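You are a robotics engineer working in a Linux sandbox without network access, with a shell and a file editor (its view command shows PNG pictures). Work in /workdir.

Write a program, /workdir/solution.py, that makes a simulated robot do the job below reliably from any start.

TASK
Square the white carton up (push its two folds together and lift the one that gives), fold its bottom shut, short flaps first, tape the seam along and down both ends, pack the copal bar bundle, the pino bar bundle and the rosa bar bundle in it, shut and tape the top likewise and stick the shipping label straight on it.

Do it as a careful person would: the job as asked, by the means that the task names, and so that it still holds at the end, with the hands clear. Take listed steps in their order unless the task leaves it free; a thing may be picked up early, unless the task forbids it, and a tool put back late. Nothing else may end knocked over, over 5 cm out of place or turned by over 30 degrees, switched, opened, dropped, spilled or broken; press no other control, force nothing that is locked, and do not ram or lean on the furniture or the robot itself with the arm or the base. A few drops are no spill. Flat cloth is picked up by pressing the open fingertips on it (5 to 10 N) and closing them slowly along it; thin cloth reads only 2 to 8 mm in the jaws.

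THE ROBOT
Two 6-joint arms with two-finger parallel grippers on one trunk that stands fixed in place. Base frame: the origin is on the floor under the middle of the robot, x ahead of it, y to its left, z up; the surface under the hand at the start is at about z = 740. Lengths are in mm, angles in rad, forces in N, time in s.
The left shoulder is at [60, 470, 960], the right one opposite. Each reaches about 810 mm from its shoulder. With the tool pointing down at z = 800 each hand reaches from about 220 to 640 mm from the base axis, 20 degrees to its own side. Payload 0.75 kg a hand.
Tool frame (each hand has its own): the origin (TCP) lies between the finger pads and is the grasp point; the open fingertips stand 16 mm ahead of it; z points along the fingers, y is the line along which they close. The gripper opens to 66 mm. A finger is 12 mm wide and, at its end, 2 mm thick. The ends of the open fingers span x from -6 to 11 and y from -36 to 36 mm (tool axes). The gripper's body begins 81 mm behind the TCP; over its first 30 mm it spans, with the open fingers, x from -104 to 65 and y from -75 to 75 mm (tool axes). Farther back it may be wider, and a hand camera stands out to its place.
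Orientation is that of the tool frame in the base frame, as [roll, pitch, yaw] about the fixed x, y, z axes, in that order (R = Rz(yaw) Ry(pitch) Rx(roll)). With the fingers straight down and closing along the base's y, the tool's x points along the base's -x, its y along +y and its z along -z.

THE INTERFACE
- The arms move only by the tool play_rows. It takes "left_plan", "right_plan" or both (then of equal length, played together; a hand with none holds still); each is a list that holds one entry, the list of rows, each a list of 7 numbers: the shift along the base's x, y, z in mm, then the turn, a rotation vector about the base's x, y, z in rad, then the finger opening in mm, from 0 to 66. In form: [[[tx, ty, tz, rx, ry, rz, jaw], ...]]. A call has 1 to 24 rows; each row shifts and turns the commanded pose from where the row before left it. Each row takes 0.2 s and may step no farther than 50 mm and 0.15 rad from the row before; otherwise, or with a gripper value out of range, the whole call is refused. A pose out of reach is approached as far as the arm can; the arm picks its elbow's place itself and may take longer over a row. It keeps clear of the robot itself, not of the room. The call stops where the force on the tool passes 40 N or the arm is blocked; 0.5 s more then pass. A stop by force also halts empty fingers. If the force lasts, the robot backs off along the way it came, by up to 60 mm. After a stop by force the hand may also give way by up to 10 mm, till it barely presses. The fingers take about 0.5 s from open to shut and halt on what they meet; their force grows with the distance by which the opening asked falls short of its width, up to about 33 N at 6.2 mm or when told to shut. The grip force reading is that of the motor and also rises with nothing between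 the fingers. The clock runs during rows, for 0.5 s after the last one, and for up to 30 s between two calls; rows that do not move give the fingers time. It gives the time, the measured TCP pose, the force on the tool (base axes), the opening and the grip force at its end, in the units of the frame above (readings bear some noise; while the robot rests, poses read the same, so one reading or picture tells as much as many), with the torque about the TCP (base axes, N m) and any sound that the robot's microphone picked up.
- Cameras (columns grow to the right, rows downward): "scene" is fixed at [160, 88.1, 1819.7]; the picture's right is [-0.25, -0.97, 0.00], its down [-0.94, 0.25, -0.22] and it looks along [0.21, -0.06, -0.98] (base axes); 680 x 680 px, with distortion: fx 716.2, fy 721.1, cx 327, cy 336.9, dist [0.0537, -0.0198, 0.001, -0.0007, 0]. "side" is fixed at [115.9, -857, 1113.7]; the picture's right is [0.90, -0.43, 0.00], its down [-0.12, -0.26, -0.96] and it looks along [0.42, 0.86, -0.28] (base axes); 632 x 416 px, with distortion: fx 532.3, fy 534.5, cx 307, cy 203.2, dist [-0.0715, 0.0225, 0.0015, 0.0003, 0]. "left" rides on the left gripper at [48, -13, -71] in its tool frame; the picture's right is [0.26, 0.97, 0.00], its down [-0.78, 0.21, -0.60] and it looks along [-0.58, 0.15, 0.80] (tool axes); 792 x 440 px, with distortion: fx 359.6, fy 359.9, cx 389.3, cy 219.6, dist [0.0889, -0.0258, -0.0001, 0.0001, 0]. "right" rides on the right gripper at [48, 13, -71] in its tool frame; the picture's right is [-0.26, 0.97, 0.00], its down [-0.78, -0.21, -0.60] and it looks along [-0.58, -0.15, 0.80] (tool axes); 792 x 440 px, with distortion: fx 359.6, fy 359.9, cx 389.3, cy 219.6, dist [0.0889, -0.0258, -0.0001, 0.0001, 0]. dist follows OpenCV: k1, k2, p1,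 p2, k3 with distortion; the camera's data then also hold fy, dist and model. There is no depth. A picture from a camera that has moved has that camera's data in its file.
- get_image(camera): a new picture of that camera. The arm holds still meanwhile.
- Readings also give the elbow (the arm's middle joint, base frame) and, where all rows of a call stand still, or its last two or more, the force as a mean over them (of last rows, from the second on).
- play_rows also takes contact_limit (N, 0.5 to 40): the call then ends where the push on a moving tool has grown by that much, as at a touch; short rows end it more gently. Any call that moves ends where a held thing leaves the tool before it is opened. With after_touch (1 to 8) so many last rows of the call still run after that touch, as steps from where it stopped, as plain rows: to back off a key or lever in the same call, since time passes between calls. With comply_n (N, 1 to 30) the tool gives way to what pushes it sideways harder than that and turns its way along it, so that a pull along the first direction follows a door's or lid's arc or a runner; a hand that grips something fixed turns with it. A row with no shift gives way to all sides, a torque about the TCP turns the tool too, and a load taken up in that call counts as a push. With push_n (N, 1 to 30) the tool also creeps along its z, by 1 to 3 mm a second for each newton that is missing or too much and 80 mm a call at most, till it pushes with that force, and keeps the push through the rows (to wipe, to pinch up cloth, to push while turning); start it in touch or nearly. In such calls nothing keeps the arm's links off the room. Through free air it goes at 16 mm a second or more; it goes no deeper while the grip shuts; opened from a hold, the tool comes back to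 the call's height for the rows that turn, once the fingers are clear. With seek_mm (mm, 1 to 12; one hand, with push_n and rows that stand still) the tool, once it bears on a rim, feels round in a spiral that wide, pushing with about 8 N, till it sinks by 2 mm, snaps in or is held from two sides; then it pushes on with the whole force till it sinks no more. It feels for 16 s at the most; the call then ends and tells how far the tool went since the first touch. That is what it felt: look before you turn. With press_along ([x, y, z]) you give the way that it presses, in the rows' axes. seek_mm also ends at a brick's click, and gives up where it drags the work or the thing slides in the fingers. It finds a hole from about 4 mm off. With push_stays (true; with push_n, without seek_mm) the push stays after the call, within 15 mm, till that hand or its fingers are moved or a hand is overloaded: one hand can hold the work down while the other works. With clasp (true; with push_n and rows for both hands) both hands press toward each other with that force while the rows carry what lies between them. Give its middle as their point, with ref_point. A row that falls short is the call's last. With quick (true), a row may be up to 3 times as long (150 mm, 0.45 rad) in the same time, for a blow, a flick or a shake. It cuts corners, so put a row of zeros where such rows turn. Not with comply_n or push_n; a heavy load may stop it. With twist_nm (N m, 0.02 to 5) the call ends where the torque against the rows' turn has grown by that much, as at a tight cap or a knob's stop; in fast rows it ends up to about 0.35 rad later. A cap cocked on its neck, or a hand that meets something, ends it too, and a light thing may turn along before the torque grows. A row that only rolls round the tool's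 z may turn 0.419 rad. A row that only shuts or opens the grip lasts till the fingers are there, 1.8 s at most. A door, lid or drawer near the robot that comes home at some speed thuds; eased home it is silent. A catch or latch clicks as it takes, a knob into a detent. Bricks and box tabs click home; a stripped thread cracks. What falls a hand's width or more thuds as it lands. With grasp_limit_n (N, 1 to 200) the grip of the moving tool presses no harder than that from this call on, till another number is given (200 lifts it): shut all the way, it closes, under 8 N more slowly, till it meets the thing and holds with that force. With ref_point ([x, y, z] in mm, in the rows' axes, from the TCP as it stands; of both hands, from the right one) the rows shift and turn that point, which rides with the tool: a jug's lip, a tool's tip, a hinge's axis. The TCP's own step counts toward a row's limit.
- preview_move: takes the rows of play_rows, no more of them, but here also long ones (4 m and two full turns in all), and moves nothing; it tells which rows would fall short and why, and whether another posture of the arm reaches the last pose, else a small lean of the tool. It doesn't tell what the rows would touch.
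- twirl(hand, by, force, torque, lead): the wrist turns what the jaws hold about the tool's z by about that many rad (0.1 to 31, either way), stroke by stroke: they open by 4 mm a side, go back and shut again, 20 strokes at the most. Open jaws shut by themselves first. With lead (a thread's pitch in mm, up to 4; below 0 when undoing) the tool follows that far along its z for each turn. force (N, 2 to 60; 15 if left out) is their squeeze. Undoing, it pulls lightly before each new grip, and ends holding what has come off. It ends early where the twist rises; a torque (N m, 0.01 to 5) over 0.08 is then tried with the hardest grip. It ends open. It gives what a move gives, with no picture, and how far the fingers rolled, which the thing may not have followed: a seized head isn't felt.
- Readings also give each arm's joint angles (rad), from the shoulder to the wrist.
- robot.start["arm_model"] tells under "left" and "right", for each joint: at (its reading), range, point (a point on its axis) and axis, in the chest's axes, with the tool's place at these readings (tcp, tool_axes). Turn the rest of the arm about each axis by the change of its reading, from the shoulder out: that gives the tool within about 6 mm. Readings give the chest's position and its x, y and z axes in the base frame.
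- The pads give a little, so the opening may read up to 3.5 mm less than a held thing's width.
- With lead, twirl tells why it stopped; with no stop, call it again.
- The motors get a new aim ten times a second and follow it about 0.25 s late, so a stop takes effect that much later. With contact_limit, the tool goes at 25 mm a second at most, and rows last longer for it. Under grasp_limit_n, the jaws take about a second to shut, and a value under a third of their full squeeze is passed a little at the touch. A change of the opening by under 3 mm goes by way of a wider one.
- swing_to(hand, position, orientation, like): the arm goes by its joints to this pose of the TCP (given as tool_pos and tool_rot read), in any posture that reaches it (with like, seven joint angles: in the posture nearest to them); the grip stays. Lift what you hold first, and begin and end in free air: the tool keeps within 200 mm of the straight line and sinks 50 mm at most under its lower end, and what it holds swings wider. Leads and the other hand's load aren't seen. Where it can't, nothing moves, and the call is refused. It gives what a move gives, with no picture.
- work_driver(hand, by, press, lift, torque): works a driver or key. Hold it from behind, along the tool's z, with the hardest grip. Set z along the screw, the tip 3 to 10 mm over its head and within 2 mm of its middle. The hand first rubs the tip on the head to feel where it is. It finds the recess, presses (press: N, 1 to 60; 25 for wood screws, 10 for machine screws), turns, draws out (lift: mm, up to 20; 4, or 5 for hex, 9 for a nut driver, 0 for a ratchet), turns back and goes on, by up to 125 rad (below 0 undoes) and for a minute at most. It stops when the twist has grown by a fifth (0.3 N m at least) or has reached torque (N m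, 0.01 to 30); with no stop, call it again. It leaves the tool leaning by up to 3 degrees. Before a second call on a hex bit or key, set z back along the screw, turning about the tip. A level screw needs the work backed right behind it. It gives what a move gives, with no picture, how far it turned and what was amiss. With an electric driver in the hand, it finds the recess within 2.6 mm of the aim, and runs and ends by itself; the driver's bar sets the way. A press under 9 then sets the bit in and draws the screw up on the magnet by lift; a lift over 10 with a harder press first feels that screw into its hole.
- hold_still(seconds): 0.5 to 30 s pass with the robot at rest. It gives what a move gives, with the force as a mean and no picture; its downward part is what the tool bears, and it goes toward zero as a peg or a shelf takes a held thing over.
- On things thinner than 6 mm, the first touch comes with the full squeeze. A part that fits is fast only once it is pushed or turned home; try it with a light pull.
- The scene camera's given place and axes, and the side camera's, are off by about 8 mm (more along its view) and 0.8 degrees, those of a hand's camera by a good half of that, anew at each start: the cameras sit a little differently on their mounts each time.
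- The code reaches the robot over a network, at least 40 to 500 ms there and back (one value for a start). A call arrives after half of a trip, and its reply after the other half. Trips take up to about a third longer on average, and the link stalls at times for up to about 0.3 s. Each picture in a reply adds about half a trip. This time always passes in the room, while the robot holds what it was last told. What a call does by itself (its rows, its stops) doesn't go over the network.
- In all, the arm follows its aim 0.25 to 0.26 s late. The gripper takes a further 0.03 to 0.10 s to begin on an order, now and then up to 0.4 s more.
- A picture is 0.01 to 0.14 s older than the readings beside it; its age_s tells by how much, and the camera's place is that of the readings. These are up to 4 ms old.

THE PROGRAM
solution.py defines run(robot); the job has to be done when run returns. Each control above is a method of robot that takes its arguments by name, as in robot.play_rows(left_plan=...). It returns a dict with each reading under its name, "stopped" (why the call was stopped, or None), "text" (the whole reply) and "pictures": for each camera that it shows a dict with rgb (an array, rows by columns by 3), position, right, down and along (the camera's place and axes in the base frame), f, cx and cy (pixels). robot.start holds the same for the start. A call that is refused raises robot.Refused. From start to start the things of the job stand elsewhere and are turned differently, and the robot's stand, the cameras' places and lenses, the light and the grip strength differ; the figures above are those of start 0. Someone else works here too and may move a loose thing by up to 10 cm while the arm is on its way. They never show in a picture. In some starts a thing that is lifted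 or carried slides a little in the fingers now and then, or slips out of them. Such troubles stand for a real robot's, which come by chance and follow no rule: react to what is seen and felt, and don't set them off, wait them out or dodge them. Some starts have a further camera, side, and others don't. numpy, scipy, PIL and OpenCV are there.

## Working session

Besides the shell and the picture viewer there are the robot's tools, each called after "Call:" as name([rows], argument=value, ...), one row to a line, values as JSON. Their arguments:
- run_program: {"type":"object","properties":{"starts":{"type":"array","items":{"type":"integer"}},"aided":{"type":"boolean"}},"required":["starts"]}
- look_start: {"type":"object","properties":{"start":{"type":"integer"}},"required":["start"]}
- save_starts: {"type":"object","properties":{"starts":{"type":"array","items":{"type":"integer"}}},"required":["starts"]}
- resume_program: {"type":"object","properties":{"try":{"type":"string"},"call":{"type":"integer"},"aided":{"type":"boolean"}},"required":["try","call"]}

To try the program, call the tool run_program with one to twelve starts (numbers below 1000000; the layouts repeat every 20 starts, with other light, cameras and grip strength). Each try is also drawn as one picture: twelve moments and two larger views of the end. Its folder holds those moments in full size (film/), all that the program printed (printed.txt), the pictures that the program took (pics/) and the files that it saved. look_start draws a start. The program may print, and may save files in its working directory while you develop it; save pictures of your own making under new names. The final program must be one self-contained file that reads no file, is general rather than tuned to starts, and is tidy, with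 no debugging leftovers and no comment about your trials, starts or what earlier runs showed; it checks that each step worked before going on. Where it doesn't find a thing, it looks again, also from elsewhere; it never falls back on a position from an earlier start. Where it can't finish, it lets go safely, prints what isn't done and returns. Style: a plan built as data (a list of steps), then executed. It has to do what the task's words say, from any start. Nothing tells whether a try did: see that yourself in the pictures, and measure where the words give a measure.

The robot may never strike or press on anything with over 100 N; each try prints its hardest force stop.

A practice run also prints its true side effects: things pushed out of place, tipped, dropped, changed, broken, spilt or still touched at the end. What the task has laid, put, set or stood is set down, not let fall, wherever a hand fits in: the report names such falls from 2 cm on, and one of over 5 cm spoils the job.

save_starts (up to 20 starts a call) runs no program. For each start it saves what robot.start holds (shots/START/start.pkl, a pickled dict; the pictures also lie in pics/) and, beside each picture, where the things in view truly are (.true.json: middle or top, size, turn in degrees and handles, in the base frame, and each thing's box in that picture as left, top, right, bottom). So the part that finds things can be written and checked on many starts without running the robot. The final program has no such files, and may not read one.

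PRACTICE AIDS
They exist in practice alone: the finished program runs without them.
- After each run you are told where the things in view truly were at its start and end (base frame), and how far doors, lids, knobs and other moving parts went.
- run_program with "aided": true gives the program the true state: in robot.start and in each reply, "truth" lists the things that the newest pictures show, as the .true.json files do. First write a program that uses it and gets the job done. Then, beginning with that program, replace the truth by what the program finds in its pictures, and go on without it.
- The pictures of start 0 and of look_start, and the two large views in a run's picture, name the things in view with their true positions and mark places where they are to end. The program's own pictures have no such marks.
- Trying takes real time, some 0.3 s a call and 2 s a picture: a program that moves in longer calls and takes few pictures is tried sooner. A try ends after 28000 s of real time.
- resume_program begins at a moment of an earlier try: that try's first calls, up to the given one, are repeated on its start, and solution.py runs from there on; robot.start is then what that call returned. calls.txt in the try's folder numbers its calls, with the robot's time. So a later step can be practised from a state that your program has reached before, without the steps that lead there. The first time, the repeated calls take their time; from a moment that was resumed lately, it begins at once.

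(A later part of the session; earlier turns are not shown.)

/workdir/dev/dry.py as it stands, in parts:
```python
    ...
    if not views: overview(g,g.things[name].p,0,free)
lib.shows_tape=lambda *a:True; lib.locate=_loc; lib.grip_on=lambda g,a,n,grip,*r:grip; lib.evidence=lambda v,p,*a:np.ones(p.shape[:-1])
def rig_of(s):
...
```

```bash
cd /workdir/dev && cat src/60_carton.py src/65_flaps.py
```

```text
# ---------------------------------------------------------------- steps: handling the carton

@Motion("drag the flat carton", (25, 38, 47), (25, 10, 38), (0, 45, -45, 85, -85), (190, 130, None), (1, 3, 0.4))
def dragging(rig, place, left_tilt, right_tilt, across, along, bend):
    def at(arm, carton, up=0, **way):
        foot, u, n = carton.axes
        spot = u * (-90 if arm is rig.left else along) + n * across if along else u * WIDTH / 2
        tip = foot + spot + Z * (FLOOR + 1 + up)
        return Way(tip=tip, R=leaning(arm.toward(tip), left_tilt if arm is rig.left else right_tilt, -Z), **way)

    start, path, arms = rig.carton, rig.carton.sliding(place, bend), rig.arms if along else [rig.right]
    yield {arm: [at(arm, start, 90, jaw=0, hop=True)] for arm in arms}
    yield {arm: [at(arm, start, 8), at(arm, start, push=-10 * Z, rows=3),
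                 *(at(arm, carton, push=-10 * Z, speed=60, leaves=carton) for carton in path), stay(),
                 at(arm, path[-1], 10, rows=2), at(arm, path[-1], 90)] for arm in arms}


def by_flap(start, path, turned, shift, tilt, sense):
    """One hand's routes over an upper flap, onto it, and with it along a path; turned tells which flap."""
    def at(carton, up=0, **way):
        point, normal = carton.on_flap(heading(carton.yaw + turned), bent, 46)
        along = unit(np.cross(Z, normal))
        return Way(tip=point + along * shift + Z * up, R=leaning(along, tilt, along * sense), **way)

    bent = np.clip(start.fold(heading(start.yaw + turned)), -15, 15)
    return ([at(start, 70, jaw=44, hop=True)], [at(start, speed=80), stay(), stay(3, jaw=0)],
            [*(at(carton, 7, speed=100, leaves=carton) for carton in (start, *path)),
             at(path[-1], rows=2), stay(3, jaw=30), at(path[-1], 50, speed=100)])


@Motion("carry the carton by a long flap", (0, 20, -20, 35, -35), (1, -1))
def taking_over(rig, place, tilt, sense):
    for route in by_flap(rig.carton, rig.carton.sliding(place), -90, -60, tilt, sense):
        yield {rig.left: route}


@Motion("carry the carton by its short flaps", (35, 45, 20), (0, 20, 35, -20), (1, -1), (1, -1))
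def carrying(rig, place, left_tilt, right_tilt, left_sense, right_sense):
    start, skew = rig.carton, np.clip(rig.carton.opened - 90, -22, 22)
    path = changed(start, opened=90).sliding(place)
    path += [changed(start, opened=90 - skew).placed(*place)] * int(abs(skew)) + path[-1:]
    for routes in zip(by_flap(start, path, 180, -20, left_tilt, left_sense),
                      by_flap(start, path, 0, -20, right_tilt, right_sense)):
        yield dict(zip(rig.arms, routes))


@Motion("slide the carton", (33, 40), (43, 35, 25))
def clasping(rig, place, left_tilt, right_tilt):
    def route(arm, tilt, sense, edge, jaw):
        inward = u * arm.side
        R = leaning(inward, tilt, Z * sense)

        def at(carton, gap, force=0, up=0, **way):
            grip = start.grip(foot + Z * (start.rim - 60) - inward * (END + CARD / 2 + gap) - R[:, 0] * edge, R)
            return carton.gripped(grip, Z * up, jaw=jaw, push=carton.axes[1] * arm.side * force, **way)

        return [at(start, 35, up=85, hop=True), at(start, 10), at(start, 0, 10, speed=15), stay(),
                *(at(carton, 0, 10, 3, speed=80, leaves=carton) for carton in path),
                at(path[-1], 12, speed=40), at(path[-1], 45, up=100)]

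    start, (foot, u, _), path = rig.carton, rig.carton.axes, rig.carton.sliding(place)
    yield {rig.left: route(rig.left, left_tilt, -1, -6, 0), rig.right: route(rig.right, right_tilt, 1, 11, 50)}


# As the carton opens: the angle, the right hand's push along and down, the left hand's, and the speed.
OPENING = ((5, 28, 0, 28, 6, 15), (10, 29, -2, 29, 6, 14), (20, 22, -2, 22, 5, 40), (32, 13, -2, 13, 5, 40),
           (45, 10, 0, 10, 4, 50), (60, 8, 2, 8, 4, 50), (72, 7, 8, 6, 4, 50), (85, 6, 20, 2, 4, 50))
OVERFOLD = (98, 3, 18), (110, 1, 15), (122, 0, 12), (134, 0, 11)


@Motion("square the carton", (33, 40, 26), (25, 20, 30), (-15, 10))
def squaring(rig, left_tilt, right_tilt, across):
    carton, (left, right), (foot, u, n) = rig.carton, rig.arms, rig.carton.axes
    stop = foot + n * across - u * (LENGTH / 2 + 2)
    hinge = foot + n * across + u * (LENGTH / 2 + 2) + 2 * Z

    def fold(angle):
        return hinge + WIDTH * (u * cos(angle) + Z * sin(angle))

    def lifting(angle, along, down, speed=50):
        return Way(tip=fold(angle), push=-u * along - Z * down, speed=speed, leaves=changed(carton, opened=angle))

    def opening(stages):
        return {left: [stay(), *(Way(push=u * along - Z * down) for *_, along, down, _ in stages)],
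                right: [stay(), *(lifting(*stage[:3], stage[5]) for stage in stages)]}

    opened = Carton.opened if carton.flat else carton.opened
    start, stages = fold(opened), [stage for stage in OPENING if stage[0] > opened] or OPENING[-1:]
    yield {left: [Way(tip=stop - 12 * u + 90 * Z, R=leaning(u, left_tilt, -n), jaw=0, hop=True)],
           right: [Way(tip=start + 14 * u + 90 * Z, R=leaning(-u, right_tilt, -n), jaw=0, hop=True)]}
    yield {left: [Way(tip=stop - 12 * u + 16 * Z), Way(by=-12 * Z, rows=3)],
           right: [Way(tip=start + 14 * u + 10 * Z), Way(by=-12 * Z)]}
    yield {left: [Way(tip=stop - 12 * u), Way(tip=stop + 2 * u, speed=15), stay()],
           right: [Way(tip=start + 14 * u, speed=15), Way(tip=start - 2 * u), stay()]}
    squeeze = u * stages[0][1]
    yield {left: [Way(push=squeeze / 5 - 6 * Z), Way(push=squeeze - 6 * Z, rows=4)],
           right: [Way(push=-squeeze / 5), Way(push=-squeeze)]}
    yield opening(stages[:-4])
    yield opening(stages[-4:])
    yield {left: [Way(by=35 * Z - 12 * u), Way(by=130 * Z - 110 * u)]}
    yield {right: [*(lifting(*stage) for stage in OVERFOLD), stay(42),
                   lifting(120, 0, 8), lifting(105, 0, 5), lifting(97, 0, 0),
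                   Way(by=8 * u + 25 * Z, speed=60, leaves=changed(carton, opened=88))]}


def square_up(rig):
    """Push the folds together, lift the one that gives, and overfold so that the carton stays square."""
    if rig.carton.opened < 80:
        down, touch, squeeze, begin, *rest = approach(rig, "carton", squaring)
        carton, (left, right) = rig.carton, rig.arms
        rig.go(down)
        floors = rig.feel_down() if carton.flat else dict.fromkeys(rig.arms, 0)
        rig.go({arm: [changed(way, by=Z * floors[arm]) for way in touch[arm][:2]] for arm in rig.arms})
        rig.trim(right, touch[right][1].tip[2] + floors[right])
        touching = {arm: [Way(*arm.goal, speed=50)] for arm in rig.arms}
        rig.go(squeeze)
        check(norm(right.pose[0] - right.goal[0]) < 15, "the finger slips over the fold")
        rig.go(begin)
        if norm(left.tip - right.tip) > LENGTH + WIDTH - 6:
            rig.go(touching)
            rig.note(carton)
            raise Trouble("the fold does not give")
        rig.go(*rest)
        locate(rig, "carton")
    check(rig.carton.opened > 80, "the carton is not square")


@Motion("stand the carton up", (0, -15, 15, -30, 30), (0, 25, -25), (0, -30, 30), (38, 35))
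def upending(rig, place, swivel, ahead, aside, slant):
    lying = changed(rig.carton, opened=max(rig.carton.opened, 80))
    start = lying.shifted(6 * lying.R[:, 1])   # the finger's flank meets the upper flap and sets the grip's depth
    grip = start.parts[5].p + (0, 1.1 * slant - 64, -4), frame(vec(0, sin(slant), -cos(slant)), -Y)
    shift = place + (ahead, aside, swivel - 180) - start.place
    path = [start.rolled(*(start.p[:2] + t * shift[:2]), t * shift[2], -90 * t, 2 + 9 * t) for t in fractions(10)]
    before, after = (carton.R @ grip[1][:, 2] for carton in (start, path[-1]))
    yield {rig.right: [lying.gripped(grip, 70 * Z - 75 * before, jaw=36, hop=True)]}
    yield {rig.right: [lying.gripped(grip, -75 * before), lying.gripped(grip, -8 * before, speed=90),
                       start.gripped(grip, speed=30), stay(), stay(3, jaw=0),
                       *(carton.brought(grip) for carton in path), path[-1].shifted(-10 * Z).brought(grip, rows=2),
                       stay(3, jaw=30), path[-1].gripped(grip, 10 * Z - 60 * after), Way(by=50 * Z)]}


def stand_up(rig):
    """Take the squared carton by a short bottom flap and stand it on its top flaps."""
    if not rig.carton.stands:
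        rig.park(rig.left)
        place, _ = TAPING.best_place(rig.supposing(rig.carton.rolled(0, 0, 180, -90)))
        rig.go(*approach(rig, "carton", upending, place))
        locate(rig, "carton")
    check(rig.carton.stands and rig.carton.upper == BOTTOM, "the carton does not stand bottom up")


@Motion("turn the carton over", (0, -15, 15, -30), (26, 32), (-1, 1))
def turning(rig, swivel, slope, side):
    start, (left, right), (foot, u, n) = rig.carton, rig.arms, rig.carton.axes
    lid = foot + side * 46 * n + Z * (start.rim + 7)   # beside the tape

    def grip(dip=0):
        return start.grip(foot + 86 * u + side * SIDE * n + 20 * Z, leaning(-u, 90 - slope + dip, -Z))

    path = {t: start.rolled(*start.p[:2], swivel * t, 180 * side * t, 2 + 4 * t) for t in fractions(20)}
    end = path[1].shifted(-6 * Z)
    yield {left: [Way(tip=lid + 30 * Z, R=leaning(heading(-70), 35, -Z), jaw=0, hop=True)],
           right: [start.gripped(grip(), 50 * u + 80 * Z, jaw=26, hop=True), start.gripped(grip(), 50 * u + 40 * Z)]}
    yield {left: [Way(tip=lid + 2 * Z), Way(tip=lid - 2 * Z, push=-20 * Z, rows=3)],
           right: [start.gripped(grip(), 45 * u), stay(), start.gripped(grip(), 25 * u, speed=30),
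                   start.gripped(grip(), push=-4 * u, speed=30), stay(), stay(3, jaw=0)]}
    yield {left: [Way(by=30 * Z), Way(by=80 * Z + 160 * Y)]}
    yield {right: [*(carton.brought(grip(75 * max(t - 0.8, 0))) for t, carton in path.items()), end.brought(grip(15))]}
    yield {right: [stay(3, jaw=16), Way(by=30 * Z + 8 * u, speed=80),
                   Way(by=70 * Z + 10 * u, R=end.gripped(grip(35)).R, speed=80)]}


def turn_over(rig):
    """Roll the carton over by a top flap; the left hand takes it over before the right lets go."""
    if rig.carton.upper == BOTTOM:
        *roll, let_go = approach(rig, "carton", turning)
        before = rig.carton
        rig.go(*roll)
        if shows_tape(rig.glance(), before, before.foot + Z * before.rim, Z):
            rig.note(before)
            raise Trouble("the carton has not come along")
        take, carry = approach(rig, "carton", taking_over, PACKING.best_place(rig)[0], free=[rig.left])
        rig.go(take, let_go, {rig.right: [Way(by=60 * Z - 50 * rig.right.toward(rig.right.tip))]}, carry)
        locate(rig, "carton")
    check(rig.carton.stands and rig.carton.upper == TOP, "the carton does not stand top up")


# ---------------------------------------------------------------- steps: the flaps

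@Motion("spread a long flap", (30, 40, 48), (0, 25, -25, 50, 75), (0, 90, -90))
def spreading(rig, arm, tilt, swivel, roll):
    carton = rig.carton
    outward = carton.axes[2] * arm.side
    R = leaning(level(swivel) @ -outward, tilt, -Z * arm.side) @ level(roll)

    def at(angle, force=0, gap=6, up=0, **way):
        point, normal = carton.on_flap(outward, -angle, 48)
        return Way(tip=point - gap * normal + Z * up, R=R, jaw=0, push=normal * force, speed=80, **way)

    yield {arm: [at(0, 0, 28, 70, hop=True), at(0, 0, 28), at(0, 0, 14), at(20, 4, 9),
                 *(at(angle, 7) for angle in (40, 55, 70, 85, 98)), stay(8, leaves=carton.folded(LONG, -85)),
                 at(80, 3), at(60, 0, 15), at(60, 0, 15, 90, leaves=carton.folded(LONG, -49))]}


def spread_long_flaps(rig):
    """Bend the long flaps outward, so that the hand fits between them."""
    if rig.carton.folds[LONG].max() > -35:
        rig.go({arm: spreading.plan(rig, arm)[0][arm] for arm in rig.arms})
        locate(rig, "carton")
    check(rig.carton.folds[LONG].max() < -35, "the long flaps do not stay apart")


@Motion("fold the short flaps", (25, 30), (10, 14, 18), (5, 10, 0))
def short_folding(rig, left_tilt, last_tilt, right_tilt):
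    def route(arm):
        outward = -u * arm.side

        def at(angle, force=0, up=0, **way):
            depth = 21 if arm is rig.left else 36   # any deeper, the hand would meet the long flaps
            point, normal = carton.on_flap(outward, angle, depth / max(-cos(angle), depth / 47))
            R, push = leaning(-u, right_tilt, -n), -normal * force
            if arm is rig.left:   # its fingers' straight flank faces the flap
                R = leaning(u, np.interp(angle, (90, 138), (left_tilt, last_tilt)), -u)
                point += outward * 0.4 * up - 2 * normal - R[:, 0] * np.interp(angle, (40, 80), (-3, 8))
                push -= Z * max(force - 5, 0)
            return Way(tip=point + 4 * normal + Z * up, R=R, jaw=0, push=push, **way)

        begin = min(carton.fold(outward), 0) - 22
        return [at(begin, up=70, hop=True), at(begin),
                *(at(angle, min(5, angle / 12), speed=70) for angle in (0, 20, 40, 60, 75, 90, 105)),
                at(120, 7, speed=70), at(138, 10, speed=40), at(155, 11, speed=30), stay(52),
                at(115, 2), at(90), at(90, up=110, leaves=carton.folded(SHORT, 88))]

    carton, (_, u, n) = rig.carton, rig.carton.axes
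    yield {arm: route(arm) for arm in rig.arms}


def fold_short_flaps(rig):
    """Fold both short flaps far into the carton, so that they spring back to level."""
    if rig.carton.folds[LONG].max() < 25:
        rig.go(*short_folding.plan(rig))
        locate(rig, "carton")
        check(rig.carton.folds[SHORT].min() > 80, "the short flaps do not stay down")


@Motion("fold the long flaps", (-35, -25, -45), (30, 45, 15), (35, 42))
def long_folding(rig, left_swivel, right_swivel, tilt):
    carton, (_, u, n) = rig.carton, rig.carton.axes
    lean = level(left_swivel) @ u

    def at(arm, angle, force=0, up=0, out=0, roll=22, speed=60, **way):
        outward = n * arm.side
        point, normal = carton.on_flap(outward, angle, 47)
        thick = np.interp(angle, (0, 90), (1, 6.5) if arm is rig.left else (8, 4))
        tip = point - 20 * u + thick * normal + Z * up + outward * out
        if arm is rig.left:   # one finger folds; in the end the other holds the near flap too
            R = turn(lean, -roll) @ leaning(lean, tilt, -Z)
            return Way(tip=tip - 28 * R[:, 1], R=R, jaw=54, push=-normal * force, speed=speed, **way)
        return Way(tip=tip, R=leaning(level(right_swivel) @ n, 35, Z), jaw=0, push=-normal * force, speed=speed, **way)

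    def route(arm):
        rest = min(carton.fold(n * arm.side), 0)
        begin = rest - 20
        out = 30 * (begin < -35)
        return [at(arm, begin, 0, 85, out, hop=True), at(arm, begin, 0, 0, out, speed=150),
                at(arm, begin, speed=150),
                *(at(arm, angle, min(9, (angle - rest) / 8)) for angle in (rest, rest / 2, 0, 20, 40, 60, 75, 90, 90))]

    yield {arm: route(arm) for arm in rig.arms}
    yield {rig.left: [at(rig.left, 90, 7, roll=5, speed=80), at(rig.left, 90, 16, roll=0, speed=80),
                      stay(leaves=carton.folded(slice(4), 90))]}
    yield {rig.right: [Way(by=20 * Z - 20 * n), Way(by=70 * Z - 70 * n)]}


def fold_long_flaps(rig):
    """Fold both long flaps shut; the left hand goes on holding them."""
    rig.go(*long_folding.plan(rig))
    check(rig.left.tip[2] < TABLE + rig.carton.rim + 15, "the long flaps do not shut")
    locate(rig, "carton", free=[rig.right])
    check(rig.carton.folds[LONG].min() > 78, "a long flap stands open")


# ---------------------------------------------------------------- steps: tape and label

SWIVELS = 0, -3, 3, -6, 6, -9, 9, -12, 12


def on_handle(gun, swivel):
    """Where the TCP and the tool are when they take the lying gun, and the direction to its head."""
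    ahead = heading(gun.yaw + swivel)
    return gun.p + gun.R @ (40, 0, -4), frame(-Z, ahead), ahead


@Motion("take the tape gun", SWIVELS, (0.7, 0.4), touches=("gun",))
def gun_taking(rig, swivel, reach):
    p, R, ahead = on_handle(rig.things["gun"], swivel)
    yield {rig.right: [Way(p + 110 * Z, R, 50, hop=True)]}
    yield {rig.right: [Way(p + 15 * Z), Way(p, rows=3), stay()]}
    yield {rig.right: [stay(6, jaw=0)]}
    yield {rig.right: [*(Way(p + 200 * (Z * sin(a) + ahead * reach * (1 - cos(a))), speed=100)
                         for a in (15, 30, 45, 60)), Way(by=30 * Z, speed=100), stay(2)]}
    yield {rig.right: [stay(3), Way(p + 270 * Z)]}


def take_gun(rig):
    """Lift the gun in a light grip, so that it swings head down till its handle meets the hand."""
    arm, gun = rig.right, rig.things["gun"]
    down, shut, lift, tighten = approach(rig, "gun", gun_taking, free=[arm])
    rig.go(down)
    rig.go(shut, grasp_limit_n=13)
    check(17 < arm.width < 26, "the gun is not in the hand")
    arm.carried = 3.5, (vec(105, 15, 0) - gun.hold[0]) @ gun.hold[1] + TIP * Z
    rig.go(lift)
    rig.go(tighten, grasp_limit_n=200)
    check(17 < arm.width < 26, "the gun is not in the hand")


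@Motion("lay the tape gun back", SWIVELS, (1, 0.6))
def gun_laying(rig, swivel, reach):
    gun = rig.things["gun"]
    p, R, ahead = on_handle(gun, swivel)
    p = p - 8 * ahead
    yield {rig.right: [gun.held(p + 244 * Z + 80 * reach * ahead, R, gun.hold).brought(gun.hold, hop=True),
                       *(Way(p + 205 * (Z * sin(a) + ahead * reach * (1 - cos(a))) + Z * a / 2, speed=80)
                         for a in (55, 45, 35, 25, 15, 7, 0)), stay()]}
    yield {rig.right: [stay(4, jaw=50, leaves=gun), Way(by=120 * Z)]}


def return_gun(rig):
    arm, gun = rig.right, rig.things["gun"]
    if arm.carried[0]:
        lower, leave = gun_laying.plan(rig.supposing(gun.placed(*gun.home)))
        rig.go(lower)
        arm.carried = 0.0, Z
        rig.go(leave)
        locate(rig, "gun", rig.glance(arm), [arm])


# The roller's place along the seam and over the lid, the gun's lean, its push along and up, and the speed.
STROKE_START = -150, 30, 5, 0, 0, 100
STROKE = ((STROKE_START, (-136, -48, -52, 0, 0, 100)),
          ((-115, -48, -52, 8, 0, 30), (-115, -12, -55, 8, 2, 25)),
          ((-115, 9, -55, 8, 2, 25), (-110, 20, -42, 5, 2, 30), (-101, 21, -28, 3, 1, 30), (-93, 18, -18, 2, 0, 30),
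           (-93, 10, -15, 0, -7, 30), (-50, 10, -12, 3, -7, 40)),
          ((20, 10, -12, 2, -7, 50), (90, 8, 25, 2, -7, 50), (110, 8, 35, 2, -6, 25), (128, 8, 55, 0, 0, 30),
           (131, -11, 68, 0, 0, 30), (116, -11, 68, -8, 0, 25), (116, -35, 68, -8, -2, 25)),
          ((115, -42, 40, -5, 0, 40), (116, -42, 24, -4, 0, 40)),
          ((160, -30, 10, 0, 0, 80), (180, 55, 5, 0, 0, 100)))


@Motion("tape the seam", (0, 3, -3, 5, -5), (-60, -45), (48, 40))
def taping(rig, cant, swivel, tilt):
    carton, gun, (foot, u, n) = rig.carton, rig.things["gun"], rig.carton.axes
    lid = foot + Z * (carton.rim + 2)

    def at(along, up, lean, push, lift, _):
        R = turn(u, cant) @ frame(-n, u * sin(lean) - Z * cos(lean))
        there = changed(gun, p=lid - u * along + Z * up - R @ gun.roller, R=R)
        return there.brought(gun.hold, push=gun.firmness * (Z * lift - u * push), speed=240)

    def stretch(*stages):
        route = []
        for a, b in zip(stages, stages[1:]):
            d = vec(b) - a
            count = int(max(norm(d[:2]) / (0.2 * b[5]), abs(d[2]) / 5, norm(d[3:5]) / 2)) + 1
            route += [at(*(a + t * d)) for t in fractions(count)]
        return {rig.right: route + [stay()]}

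    beside = lid + 54 * n - 20 * u + 5 * Z
    stroke = [stretch(before[-1], *stages) for before, stages in zip([[STROKE_START], *STROKE], STROKE)]
    yield {rig.right: [changed(at(*STROKE_START), hop=True)]}
    yield from stroke[:3]
    yield {rig.left: [Way(tip=beside + 25 * Z, R=leaning(level(swivel) @ u, tilt, -Z), jaw=0, speed=90),
                      Way(tip=beside + 2 * Z, speed=90), Way(tip=beside, push=-20 * Z, rows=2, leaves=carton)]}
    yield from stroke[3:]


def press_harder(rig):
    gun = rig.things["gun"]
    rig.note(changed(gun, firmness=min(gun.firmness + 0.3, 1.6)))


def tape_seam(rig):
    """Roll the tape up the right end, along the seam and down the left end, and cut it there."""
    (left, right), variant = rig.arms, taping.variant(rig)
    rig.go(next(taping.phases(rig, *variant)), {left: [Way(push=-22 * Z)]})
    hold = grip_on(rig, right, "gun", Gun.hold, (5, 1, 5, 0, 4, 0.3), rig.arms)
    check(hold, "the gun does not hang as it should")
    rig.note(changed(rig.things["gun"], hold=hold))
    for _ in range(3):
        _, lower, stick, climb, *rest = taping.phases(rig, *variant)
        rig.go({right: [Way(by=15 * rig.carton.axes[1]), lower[right][-2]]} if right.push.any() else lower, stick)
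        if "rip" in rig.heard:
            break
        press_harder(rig)
    rig.go(climb)
    gun = rig.things["gun"]
    if norm(gun.held(right.tip, right.pose[1], hold).nose - gun.nose) > 25:   # caught at the flaps' ends
        rig.go({right: [Way(by=25 * Z, speed=30), stay(), climb[right][-2]]})
    rig.go({left: [Way(by=25 * Z, speed=90)]}, *rest, {left: [Way(by=30 * Z), Way(by=60 * Z + 100 * Y)]})


def shows_tape(views, carton, point, normal):
    """Whether the carton's face is much less blue at a point than to its sides, in most views of it."""
    points, votes = point + np.outer((0, 42, -42), carton.axes[2]), 0
    for view in views:
        if view.shows(points).all() and unit(view.p - point) @ normal > 0.25:
            red, _, blue = view.colours(points).T
            blueness = blue / red
            votes += np.sign(0.75 * blueness[1:].max() - blueness[0]) * (unit(view.p - point) @ normal) ** 2
    return votes > 0


def check_tape(rig):
    foot, u, _ = rig.carton.axes
    rig.go({arm: viewing.plan(rig, arm, foot + Z * rig.carton.rim - u * arm.side * 70, swivel)[0][arm]
            for arm, swivel in zip(rig.arms, (15, -60))})
    views = locate(rig, "carton", rig.glance(*rig.arms))
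    carton, (foot, u, _) = rig.carton, rig.carton.axes
    lid = foot + Z * (carton.rim + 2)
    spots = [(lid + u * along, Z) for along in range(-100, 101, 20)]
    spots += [(lid + out * (END + 2) - Z * down, out) for out in (u, -u) for down in (12, 30, 49)]
    if not all(shows_tape(views, carton, *spot) for spot in spots):
        press_harder(rig)
        raise Trouble("the tape has gaps")


def label_laying(rig, grip):
    """Phases that lay the label on the front top flap, far edge first, and press it on."""
    carton, (left, right), (foot, u, n) = rig.carton, rig.arms, rig.carton.axes
    middle = foot - carton.R[:, 2] * 30 + Z * (carton.rim + 2)
    flat = Label("label", middle, frame(Z, u)).gripped(grip)
    span = 45 - grip[0][0]

    def arc(angle, up=0, **way):
        return Way(tip=flat.tip + span * (u * (1 - cos(angle)) + Z * sin(angle)) + Z * up, R=flat.R, **way)

    def over(along, up, force=0, **way):
        return Way(tip=middle + u * along + Z * up, R=leaning(-u, 12, -Z), jaw=30, push=-Z * force, speed=80, **way)

    yield {left: [arc(36, 55, hop=True), arc(36, 8), stay(2), *(arc(angle, speed=30) for angle in (34, 25, 15, 5))],
           right: [over(110, 70, hop=True)]}
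    yield {right: [over(25, 25), over(25, 2), over(25, -1, 10), stay(2, leaves=carton)]}
    yield {left: [Way(by=4 * Z, jaw=8), stay(2), Way(by=4 * Z - 30 * u, speed=30), Way(by=30 * Z - 30 * u, speed=60),
                  Way(by=80 * Z + 100 * Y)]}
    yield {right: [way for along in (0, -20, -38, 38) for way in
                   (Way(by=12 * Z, speed=80), over(along, 10), over(along, -1, 10), stay(2))] + [Way(by=100 * Z)]}


@Motion("stick the label on", (0, -15, 15, -30, -45), (65, 58), (1, -1), touches=("feeder", "carton"))
def labelling(rig, swivel, tilt, sense):
    label = rig.things["feeder"].label
    toward = heading(swivel)
    grip, back = (vec(-31, 0, 0), leaning(toward, tilt, np.cross(Z, toward) * sense)), -label.R @ toward
    yield {rig.left: [label.gripped(grip, 35 * back + 80 * Z, jaw=26, hop=True)]}
    yield {rig.left: [label.gripped(grip, 32 * back), label.gripped(grip, rows=4), stay(), stay(4, jaw=0),
                      Way(by=15 * Z + 5 * back, speed=30), Way(by=40 * Z + 30 * back, speed=40), Way(by=70 * Z)]}
    yield from label_laying(rig, grip)


def stick_label(rig):
    rig.park(rig.right)
    rig.go(*approach(rig, "feeder", labelling))
    locate(rig, "carton")
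```

```bash
cd /workdir/dev && cat harness.py && cat f
```

```text
# ================================================================ DEV HARNESS
import os, pickle, time, builtins, glob, traceback, io
np.set_printoptions(suppress=True,precision=1,linewidth=220)
T0=time.time(); REAL=os.getcwd().startswith('/workdir/runs'); cv2.setNumThreads(1)
def log(*a):
    s=' '.join(' '.join(map(str,a)).split()).replace('[ ','[').replace(', ',',')
    if REAL:
        with open('out.txt','a') as f: builtins.print(s,file=f)
    else: builtins.print(s,flush=True)
print=lambda *a:log('!!',*a)
I=lambda v:np.round(v).astype(int)
class Pk(pickle.Pickler):
    def persistent_id(s,o):
        if isinstance(o,type) and o.__module__==Rig.__module__ and globals().get(o.__name__) is o: return o.__name__
class Un(pickle.Unpickler):
    def persistent_load(s,k): return globals()[k]
def dump(o,f,mode='ab'):
    if REAL or mode=='wb':
        with open(f,mode) as f: Pk(f).dump(o)
def loads(f):
    out=[]
    with open(f,'rb') as f:
        while True:
            try: out.append(Un(f).load())
            except (EOFError,pickle.UnpicklingError): return out
View.__getstate__=lambda s:{k:v for k,v in vars(s).items() if k not in('rgb','image','paints','arm_depth')}
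class Spy:
    def __init__(s,robot): s.r=robot; s.start=robot.start; s.Refused=robot.Refused; s.n=0; s.pics=0; s.truth={}; s.time=0; s.note(s.start)
    def note(s,r):
        s.time=r.get('time',s.time)
        for t in r.get('truth',[]): s.truth[t['name'].replace('white carton ','')]=dict(t,n=s.n)
    def __getattr__(s,k):
        def f(**a):
            r=getattr(s.r,k)(**a); s.n+=1; s.note(r); s.reply=r; return r
        return f
NAMES=dict(gun='red tape gun',feeder='label feeder',leaflet='leaflet',label='shipping label',**{n:n+' bar bundle' for n in BUNDLES})
def true_carton(T,fresh=0):
    n=max(t['n'] for k,t in T.items() if 'wall' in k or 'flap' in k); F={k:t for k,t in T.items() if t['n']>=n-fresh}; c=Carton('carton')
    c.opened=max((T[k] for k in('left wall','right wall') if k in T),key=lambda t:t['n'])['now']
    c.flaps=vec([[T.get(f'{s} {e} flap',{}).get('now',0) for s in('front','right','back','left')] for e in('bottom','top')])
    names=['white carton','right wall','back wall','left wall']+[f'{s} {e} flap' for e in('bottom','top') for s in('front','right','back','left')]
    m,p=map(vec,zip(*[(b.p,F[k]['centre']) for k,b in zip(names,c.parts) if k in F])); c.R=Rotation.align_vectors(p-p.mean(0),m-m.mean(0))[0].as_matrix(); c.p=p.mean(0)-c.R@m.mean(0); return c
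def true_thing(T,name,shift=None):
    if 'white carton' not in T: return None
    if name=='carton': th=true_carton(T)
    else:
        t=T.get(NAMES[name])
        if not t: return None
        th=dict(gun=Gun,feeder=Feeder,leaflet=Leaflet,label=Label).get(name,Bundle)(name)
        th=th.placed(*(t['handles'][0] if name=='gun' else t['centre'])[:2],t['yaw']+90*(name!='gun')); th.tilt=t['tilt']
        if name in BUNDLES or name=='label': th.p[2]=t['centre'][2]-12.5*(name!='label')
    if shift: th=changed(th,p=shift[1]@th.p+shift[0],R=shift[1]@th.R)
    return th
def cstr(c): return f"{I(c.place)} k{np.degrees(np.arcsin(np.clip(c.R[2,1],-1,1))):.0f} z{c.p[2]-740:.0f} o{c.opened:.0f} f{I(c.folds)}" if c.opened>8 else str(I(c.place))
def error_of(a,t):
    e=np.r_[(a.foot-t.foot)[:2],a.p[2]-t.p[2],wrap(a.yaw-t.yaw,180)]
    return np.r_[e,a.opened-t.opened,a.folds-t.folds] if a.name=='carton' and t.opened>8 else e
def gun_truth(g):
    t=g.robot.truth.get('red tape gun')
    if not t or not g.shift: return
    R=g.right; Q=R.pose[1]; h,c=[(g.shift[1]@vec(x)+g.shift[0]-R.tip)@Q for x in(t['handles'][0],t['centre'])]
    d=c-h; G=leaning(X,np.degrees(np.arctan2(d[2],d[0])),Z); G=level(9.63-yaw_of(G@d))@G; return vec(94.3,16,2)-G@c,G
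gstr=lambda h:f'{I(h[0])}/{np.degrees(np.arcsin(h[1][0,2])):.1f}/{np.degrees(np.arcsin(h[1][0,1])):.1f}' if h else '-'
class DevRig(Rig):
    shift=None
    def __getstate__(s): return {k:v for k,v in vars(s).items() if k not in('robot','album')}
    def true(s,name): return true_thing(s.robot.truth,name,s.shift)
    def call(s,control,**a):
        n=s.robot.n
        try: Rig.call(s,control,**a)
        finally:
            if s.robot.n>n and REAL:
                r=s.robot.reply; h=str(r.get('heard') or '')
                if h: log('  heard',f'#{s.robot.n}',{k:h.count(k) for k in('rip','snap','thud','click','crack') if k in h} or h)
                if r['stopped']: s.say(control)
                for k in r:
                    if 'out of reach' in k: s.say(control); log('#0',k,r[k])
                dump(dict(n=s.robot.n,time=r['time'],control=control,args=a,truth=s.robot.truth,arms=s.arms,heard=h,text=r['text'] if r['stopped'] else '',torque=[r[x.name+'_ft_torque'] for x in s.arms]),'log.pkl')
    def look(s,c):
        v=Rig.look(s,c); v.n=s.robot.n; dump(dict(view=v,truth=s.robot.truth,things=s.things,shift=s.shift),'views.pkl'); return v
    def feel_down(s):
        h=Rig.feel_down(s)
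        if REAL: log('  floors',{a.name[0]:round(float(v),1) for a,v in h.items()})
        return h
    def say(s,tag,*x):
        log(f"#{s.robot.n} {tag}",*[f"| {a.name[0]} {I(a.tip)} F{I(a.force)} w{a.width:.0f}" for a in s.arms],*x)
_locate,_grip_on,_attempt,_choose,_support=locate,grip_on,attempt,choose,support; SUP=[]
def support(*a,**k):
    r=_support(*a,**k); SUP.append(int(10*r)); return r
def locate(g,name,views=None,free=None):
    old=g.things[name]; SUP.clear()
    try: out=_locate(g,name,views,free)
    except Trouble:
        t=g.true(name); log(f'  LOST {name} #{g.robot.n}',SUP[:12],t and (cstr(t) if name=='carton' else (I(t.p),round(t.yaw),t.tilt)))
        if not(HELP and t): raise
        g.note(changed(old,**vars(t))); return g.glance(*g.arms)
    a,t=g.things[name],g.true(name); s=f'  see {name} #{g.robot.n} {cstr(a) if name=="carton" else I(a.place)} s{SUP[:5]} moved{I(error_of(a,old)[[0,1,3]])}'
    if t:
        e=error_of(a,t); bad=np.abs(e[:4]).max()>6 or np.abs(e).max()>9; s+=f' err{I(e)}'+' BAD'*int(bad)
        if bad and HELP: g.note(changed(a,**vars(t)))
    log(s); return out
def grip_on(g,arm,name,grip,*a):
    SUP.clear(); r=_grip_on(g,arm,name,grip,*a); t=None
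    if name=='gun': t=gun_truth(g)
    elif g.true(name): t=changed(g.things[name].held(arm.tip,arm.pose[1],grip),p=g.true(name).p).grip(arm.tip,arm.pose[1])
    s=f'  grip {name} #{g.robot.n} meant{gstr(grip)} seen{gstr(r)} true{gstr(t)} s{SUP} w{arm.width}'
    if name=='gun' and t:
        e=(Gun.roller-r[0])@r[1]@t[1].T-(Gun.roller-t[0]) if r else vec(99,0,0); s+=f' roller err{I(e)}'
        if HELP and norm(e)>8: r=t; s+=' BAD'
    log(s); return r
def why(f):
    global margins
    W=[]; old=margins
    def spy(ways,blocks=(),touched=(),cargo=None):
        names=[a.name[0]+k for a in ways for k in('.reach','.jump')]+[f'{a.name[0]}.{k}' for a in ways for k in['bench','stand']+[f'b{I(b.p)}' for b in blocks]+[f't{I(b.p)}' for b in touched]]+['arms']
        for k,m in zip(names,old(ways,blocks,touched,cargo)):
            i=np.unravel_index(m.argmin(),m.shape); x=''
            if 'reach' in k:
                a=[a for a in ways if a.name[0]==k[0]][0]; p,R,_=poses(a,ways[a],999); q=a.ik(p[i[0]],R[i[0]])-a.offsets; j=np.minimum(q-JOINT_MIN,JOINT_MAX-q); x=f'q{j.argmin()+1}={q[j.argmin()]:.1f}' if abs(300*j.min()-m.min())<.01 else ''
            W.append((m.min(),f'{k}{[int(j) for j in i]}{x}')); yield m
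    margins=spy
    try: m=f()
    finally: margins=old
    return f'm{m:.0f} '+(min(W)[1] if min(W)[0]<=m else 'thing')*int(m<10)
def variant(s,rig,*a):
    o,m=best(s.margin(rig,*a),s.options)
    if m<TALK: log('  plan',s.purpose,o,why(lambda:least(s.rooms(rig,*a,*o),-np.inf)))
    if m<-3 and REAL: raise Trouble('there is no room to '+s.purpose)
    return o
Motion.variant=variant; TALK=4; SPLIT={}
def choose(what,margin,options):
    t=time.time(); o,m=best(margin,options)
    if what=='move the hands':
        if m<TALK: log('  travel',[getattr(x,'name',x) for x in o],why(lambda:margin(o,0)),[f.name for f in traceback.extract_stack()[-5:-3]])
    else: log('  choose',what.split()[0],o if o is None else I(o),f'm{m:.0f} {time.time()-t:.0f}s')
    if m<-3 and REAL or o is None: raise Trouble('there is no room to '+what)
    return o
_bp=Station.best_place
def bp(s,*a):
    t=time.time(); o,m=_bp(s,*a); log('  choose work',o if o is None else I(o),f'm{m:.0f} {time.time()-t:.0f}s'); return o,m
Station.best_place=bp
def attempt(g,title,action,*args):
    i=next((i for i,s in enumerate(PLAN) if s.title==title),None); sp=g.robot
    if i is not None and REAL:
        dump(dict(i=i,n=sp.n,time=sp.time,truth=sp.truth,rig=g),'marks.pkl'); t=g.true('carton')
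        log(f'={i} {action.__name__} #{sp.n} {sp.time:.0f}s',cstr(t) if t and cstr(t)!=getattr(g,'said','') else ''); g.said=t and cstr(t)
    global CALL_ROWS; CALL_ROWS=SPLIT.get(i,24)
    ok=_attempt(g,title,action,*args)
    if action is survey and ok and g.true('carton'):
        a,b=map(vec,zip(*[(t.foot,g.true(k).foot) for k,t in g.things.items() if g.true(k) and norm(t.foot-g.true(k).foot)<25])); A,B=a-a.mean(0),b-b.mean(0)
        R=about_z(np.cross(B,A)[:,2].sum()/(B*B).sum()); g.shift=a.mean(0)-R@b.mean(0),R
        log('  survey',f'z{g.origin[2]:.1f} front {g.bench_front}',*[f'{k}{I(e)}' for k,t in g.things.items() if g.true(k) and np.abs(e:=error_of(t,g.true(k))).max()>2.5],'' if 'leaflet' in g.things else 'NO LEAFLET')
    return ok
def report(g):
    c=g.true('carton')
    if c:
        o,u,n=c.axes; log('END',cstr(c),'low',I(c.flaps[1-c.upper]),*[f'{k}{I((t.p-o)@frame(Z,u))}/{wrap(t.yaw-c.yaw,180):.0f}/{t.tilt}' for k in(*BUNDLES,'label') if (t:=g.true(k))])
    log(f'END #{g.robot.n} {g.robot.time:.0f}s real {time.time()-T0:.0f} cpu {time.process_time():.0f}')
def run(robot):
    sp=Spy(robot); g=DevRig(sp); i=0
    if sp.time>2:
        ms=[m for r,n in RESUME for m in loads(f'/workdir/runs/{r}/marks.pkl') if m['n']==n]
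        m=min(ms,key=lambda m:sum(norm(a.read-b.read) for a,b in zip(m['rig'].arms,g.arms))+abs(m['time']-sp.time)/100)
        g=m['rig']; g.robot=sp; sp.n=m['n']; sp.truth=m['truth'] if sp.truth else {}; i=m['i']
    try: execute(g,i)
    except Exception as e: log('EXC',repr(e),[f'{f.name}:{f.line[:70]}' for f in traceback.extract_tb(e.__traceback__)[-4:]])
    report(g)
#!/bin/bash
# f RUN [width] : only failures with their step header and the last sighting
for d in /workdir/runs/$1*; do echo "* $(basename $d)"; awk '/^=/{h=$0; s=""} /^see|^grip/{s=$0} /^!!|BAD|LOST|EXC|thud|^#[0-9]|^END \[/{if(h)print h; h=""; if(s&&s!=$0&&/^!!/)print s; s=""; print}' $d/out.txt | sed 's/Could not//; s/; .*;.*//' | cut -c1-${2:-150}; done
```

```bash
cd /workdir/dev && export OMP_NUM_THREADS=1 && sed -i "s/lib.shows_tape=lambda \*a:True;/lib.shows_tape=lambda *a:'turn_over' not in [f.name for f in traceback.extract_stack()];/" dry.py && ./mk.py help tries=2 && python3 dry.py 20 21 22 23 24 25 | cut -c1-400; grep -n -i "reach" /workdir/runs/067_start50/calls.txt | head -5 | cut -c1-600; ls /workdir/runs/067_start50
```

```text
23 05:50
*20 sim717 cpu13 4:lay [480 245 0] m10 0s | 5:work [377 -64 -72] m11 5s | 7:work [355 -150 -40] m14 0s | 8:work [355 -150 -40] m14 0s | 15:work [350 -110 -68] m11 0s | 16:work [365 -82 -62] m9 2s | 23:work [355 -150 -40] m14 0s
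*21 sim652 cpu18 4:lay [480 260 25] m13 0s | 7:work [355 -150 -46] m14 1s | 8:work [355 -150 -46] m14 1s | 15:work [350 -110 -62] m12 0s | 16:work [365 -64 -68] m9 3s | 23:work [355 -168 -52] m10 9s
*23 sim741 cpu17 3:lay [500 275 0] m12 0s | 4:lay [480 350 0] m14 0s | 5:work [395 -136 -84] m12 1s | 7:work [355 -150 -40] m11 0s | 8:work [355 -150 -40] m11 0s | 15:work [350 -110 -62] m12 0s | 16:work [365 -64 -62] m9 2s | 23:work [355 -168 -52] m10 8s
*24 sim680 cpu16 3:lay [400 260 25] m11 0s | 4:lay [300 365 25] m14 0s | 7:work [355 -150 -46] m14 1s | 8:work [355 -150 -46] m14 1s | 15:work [350 -110 -62] m12 0s | 16:work [365 -82 -62] m9 2s | 23:work [355 -168 -52] m10 8s
*22 sim684 cpu40 4:lay [300 335 0] m6 28s | 5:work [395 -160 -84] m11 3s | 7:work [355 -150 -40] m14 0s | 8:work [355 -150 -40] m14 0s | 15:work [350 -110 -62] m12 0s | 16:work [365 -64 -68] m9 3s | 23:work [355 -150 -46] m14 1s
*25 sim744 cpu12 3:lay [600 170 25] m19 0s | 4:lay [400 275 0] m12 0s | 5:work [395 -100 -84] m14 0s | 7:work [355 -150 -40] m14 0s | 8:work [355 -150 -40] m14 0s | 15:work [350 -110 -62] m12 0s | 16:work [347 -82 -62] m6 6s | 23:work [355 -150 -40] m14 0s
calls.txt
film
film.png
log.pkl
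marks.pkl
out.txt
pics
printed.txt
solution.py
views.pkl
```

```bash
cd /workdir/dev && cat src/10_arm.py && cat src/55_bundles.py
```

```text
# ---------------------------------------------------------------- arms

UPPER_ARM = vec(59.55, 0, 300)
FOREARM = 300.0
HAND = 199.8
TIP = 16.0
REACH = 598.0
JOINT_MIN = vec(-3.0, -1.7, 0.06, -3.0, 0.12, -3.02)
JOINT_MAX = vec(3.0, 1.19, 3.05, 3.0, 2.16, 3.02)
FRICTION = vec(3, 5, 5, 6, 4.5, 7) / 1000             # rad by which a joint stops short
LOAD_FRICTION = vec(0, 2.3, 1.2, 0, 0, 0) / 1000      # and more, per N m that it carries
COMPLIANCE = vec(5, 3.9, 1.7, 11, 4.5, 15) / 1000     # rad by which a joint yields per N m


class Arm:
    """Kinematics of one arm, with the joint offsets found by calibration."""

    def __init__(self, name, side):
        self.name = name
        self.side = side
        self.shoulder = vec(60, 470 * side, 960)
        self.offsets = np.zeros(6)   # true joint angles minus their readings
        self.read = None             # joint readings
        self.aim = None              # pose that the robot is being told
        self.goal = None             # true pose that the hand is meant to have
        self.lead = np.zeros(6)      # way in which each joint last moved
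        self.jaw = 66.0
        self.push = np.zeros(3)      # force that the fingertips are meant to exert
        self.carried = 0.0, Z        # weight in the hand and its place in the tool frame

    def chain(self, q):
        """A point and the direction of each joint axis, and the tool pose."""
        s = -self.side
        upper = about_z(s * q[0]) @ about_y(q[1])
        elbow = self.shoulder + upper @ UPPER_ARM
        fore = upper @ about_y(q[2]) @ about_z(s * q[3])
        wrist = elbow + FOREARM * fore[:, 2]
        R = fore @ about_y(q[4]) @ about_z(s * q[5])
        points = vec(self.shoulder, self.shoulder, elbow, wrist, wrist, wrist)
        axes = vec(s * Z, upper[:, 1], upper[:, 1], s * fore[:, 2], fore[:, 1], s * R[:, 2])
        return points, axes, (wrist + HAND * R[:, 2], R)

    def fk(self, q):
        return self.chain(q)[2]

    def ik(self, p, R):
        """The joint angles for a pose, or for each of a stack of poses."""
        s = -self.side
        w = p - HAND * R[..., 2] - self.shoulder
        upper, d = norm(UPPER_ARM), np.clip(norm(w), 50, 605)
        pan, dip = np.arctan2(w[..., 1], w[..., 0]), np.arctan2(norm(w[..., :2]), w[..., 2])
        lift = dip - np.arccos((upper**2 + d**2 - FOREARM**2) / (2 * upper * d))
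        lift -= np.arctan2(UPPER_ARM[0], UPPER_ARM[2])
        fore = dip + np.arccos((FOREARM**2 + d**2 - upper**2) / (2 * FOREARM * d))
        M = (about_y(-fore) @ about_z(-pan) @ R).T
        return vec(s * pan, lift, fore - lift, s * np.arctan2(M[2, 1], M[2, 0]),
                   np.arccos(np.clip(M[2, 2], -1, 1)), s * np.arctan2(M[1, 2], -M[0, 2])).T

    def slack(self, p, R):
        """How far a pose lies inside the arm's range, roughly in mm."""
        q = self.ik(p, R) - self.offsets
        stretch = norm(p - HAND * R[..., 2] - self.shoulder)
        return np.minimum(REACH - stretch, 300 * np.minimum(q - JOINT_MIN, JOINT_MAX - q).min(-1))

    def load(self, q, push):
        """Torque on each joint from the weights and from a push of the fingertips."""
        points, axes, (p, R) = self.chain(q)
        shoulder, elbow, wrist = points[1:4]
        forces = ((2, -7.8 * Z, 0.3 * shoulder + 0.7 * elbow), (3, -7.4 * Z, 0.35 * elbow + 0.65 * wrist),
                  (6, -7.3 * Z, wrist + R @ vec(-10, 0, 95)), (6, -push, p + TIP * R[:, 2]),
                  (6, -self.carried[0] * Z, p + R @ self.carried[1]))
        return sum((np.cross(at - points, force) * axes).sum(1) * (np.arange(6) < joints)
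                   for joints, force, at in forces) / 1000

    @property
    def pose(self):
        return self.fk(self.read + self.offsets)

    @property
    def tip(self):
        p, R = self.pose
        return p + TIP * R[:, 2]

    def toward(self, point):
        """The level direction from the shoulder to a point."""
        return heading(yaw_of(point - self.shoulder))

    def aim_for(self, p, R, push):
        """Take on a new goal; give the aim that makes up for the joints' friction and give."""
        q = self.ik(p, R)
        self.lead = np.clip(self.lead + (q - self.ik(*self.goal)) / 0.0015, -1, 1)
        self.goal, self.push = (p, R), push
        load = self.load(q, push)
        friction = FRICTION + LOAD_FRICTION * np.abs(load)
        return self.fk(q - self.offsets + friction * self.lead - COMPLIANCE * load)


# ---------------------------------------------------------------- steps: the bundles

WORK_AREA = Block((330, -250, TABLE), (190, 370, 200))   # what both hands reach, with room for them
FLOOR = 2 * CARD
SLOTS = dict(zip(BUNDLES, (-1, 1, 0)))                   # near side, far side, middle


def lowering(arm, states, grip):
    """Phases that take a bundle through the states, let go of it and go back."""
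    yield {arm: [state.brought(grip, speed=100) for state in states] + [stay()]}
    yield {arm: [stay(4, jaw=38)] + [state.gripped(grip, speed=100) for state in states[-2::-1]]}


@Motion("move a bundle", (10, 20, 28), (0, 20, -20), (0, 180), (10, 30, -5), touches=("carton",))
def fetching(rig, name, states, lean, along, about, draw):
    bundle = rig.things[name]
    bundle = changed(bundle, R=bundle.R @ level(about))
    grip = vec(along, 0, 13.5), leaning(X, lean, -X)
    raised = bundle.shifted(32 * Z - draw * bundle.R[:, 0] * bundle.R[0, 0])
    yield {rig.left: [bundle.gripped(grip, 100 * Z, jaw=48, hop=True)]}
    yield {rig.left: [bundle.gripped(grip, 18 * Z), bundle.gripped(grip, speed=30), stay(2), stay(4, jaw=0)]}
    yield {rig.left: [raised.brought(grip, speed=80), raised.shifted(Z * (states[0].p - raised.p)).brought(grip),
                      states[0].brought(grip, hop=True)]}
    yield from lowering(rig.left, states, grip)


def move_bundle(rig, name, states):
    arm = rig.left

    def go_holding(phase):
        rig.go(phase)
        check(20 < arm.width < 40, f"the {name} bundle is not in the hand")

    def seen_grip():
        return grip_on(rig, arm, name, meant, (8, 0, 3, 0, 6), [arm], (0, 30, -30, 60, -60)) or meant

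    take, carry, *_ = approach(rig, name, fetching, name, states)
    meant = states[0].grip(carry[arm][-1].tip, carry[arm][-1].R)
    go_holding(take)
    check(abs(seen_grip()[0][0] - meant[0][0]) < 20, f"the {name} bundle has moved")
    go_holding(carry)
    lower, leave = lowering(arm, states, (seen_grip()[0], meant[1]))
    go_holding(lower)
    rig.go(leave)


def make_room(rig, name):
    """Lay a bundle aside if it lies where the carton is to be worked on."""
    def states(place):
        return [bundle.placed(*place).shifted(Z * up) for up in (40, 10, 0.5)]

    def margin(place, enough):
        there = bundle.placed(*place)
        points = there.points()
        if WORK_AREA.distance(points).min() < 0 or not rig.is_bare(there.p + (points - there.p) * 1.15):
            return -np.inf
        gap = clearance(there, rig.blocks(name)) - 18
        return gap if gap <= enough else min(gap, fetching.room(rig, name, states(place), enough=enough))

    if WORK_AREA.distance(rig.things[name].points()).min() > -3:
        return
    locate(rig, name, rig.glance())
    bundle = rig.things[name]
    places = sorted(itertools.product(range(280, 660, 20), range(140, 480, 15), (0, -25, 25, -50, -90)),
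                    key=lambda place: norm(place[:2] - bundle.p[:2]) + abs(place[2]) / 2)
    move_bundle(rig, name, states(choose("lay a bundle aside", margin, places)))
    rig.go({rig.left: [Way(by=70 * Z)]})
    locate(rig, name, rig.glance(rig.left))
    check(WORK_AREA.distance(rig.things[name].points()).min() > -12, f"the {name} bundle is still in the way")


def slot(rig, name):
    """The states of a bundle on its way down into the carton; at the sides it leans, for the hand's sake."""
    carton, (foot, u, n), side = rig.carton, rig.carton.axes, SLOTS[name]
    foot = foot - sum(out * FLAP / 2 * sin(np.clip(carton.fold(out), 0, 22)) for out in (u, -u))
    bundle = changed(rig.things[name], R=turn(u, 11 * side) @ frame(Z, u))
    return [changed(bundle, p=foot + n * side * out + Z * (FLOOR + 1.3 + 3 * abs(side) + up))
            for out, up in ((18, 180), (27, 25), (30, 0))]


def pack(rig, name):
    rig.park(rig.right)
    move_bundle(rig, name, slot(rig, name))
    check(norm(rig.left.pose[0] - rig.left.goal[0]) < 10, "the hand is caught in the carton")
    del rig.things[name]
    locate(rig, "carton", rig.glance(rig.left))


@Motion("part the bundles", (10, 20, 28), touches=("carton",))
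def parting(rig, lean):
    foot, u, _ = rig.carton.axes
    yield {rig.left: [Way(tip=foot + 200 * Z, R=leaning(u, lean, -u), jaw=0, hop=True), Way(tip=foot + 45 * Z),
                      Way(tip=foot + 14 * Z, speed=60), *(stay(jaw=jaw) for jaw in range(16, 53, 6)), stay(3)]}
    yield {rig.left: [stay(2, jaw=20), Way(tip=foot + 200 * Z)]}


def part_bundles(rig):
    """Push the first two bundles to the walls, so that the third can lie between them."""
    spread, leave = parting.plan(rig)
    rig.go(spread)
    width = rig.left.width
    rig.go(leave)
    check(width > 44, "the bundles do not part")
    locate(rig, "carton", rig.glance(rig.left))
```

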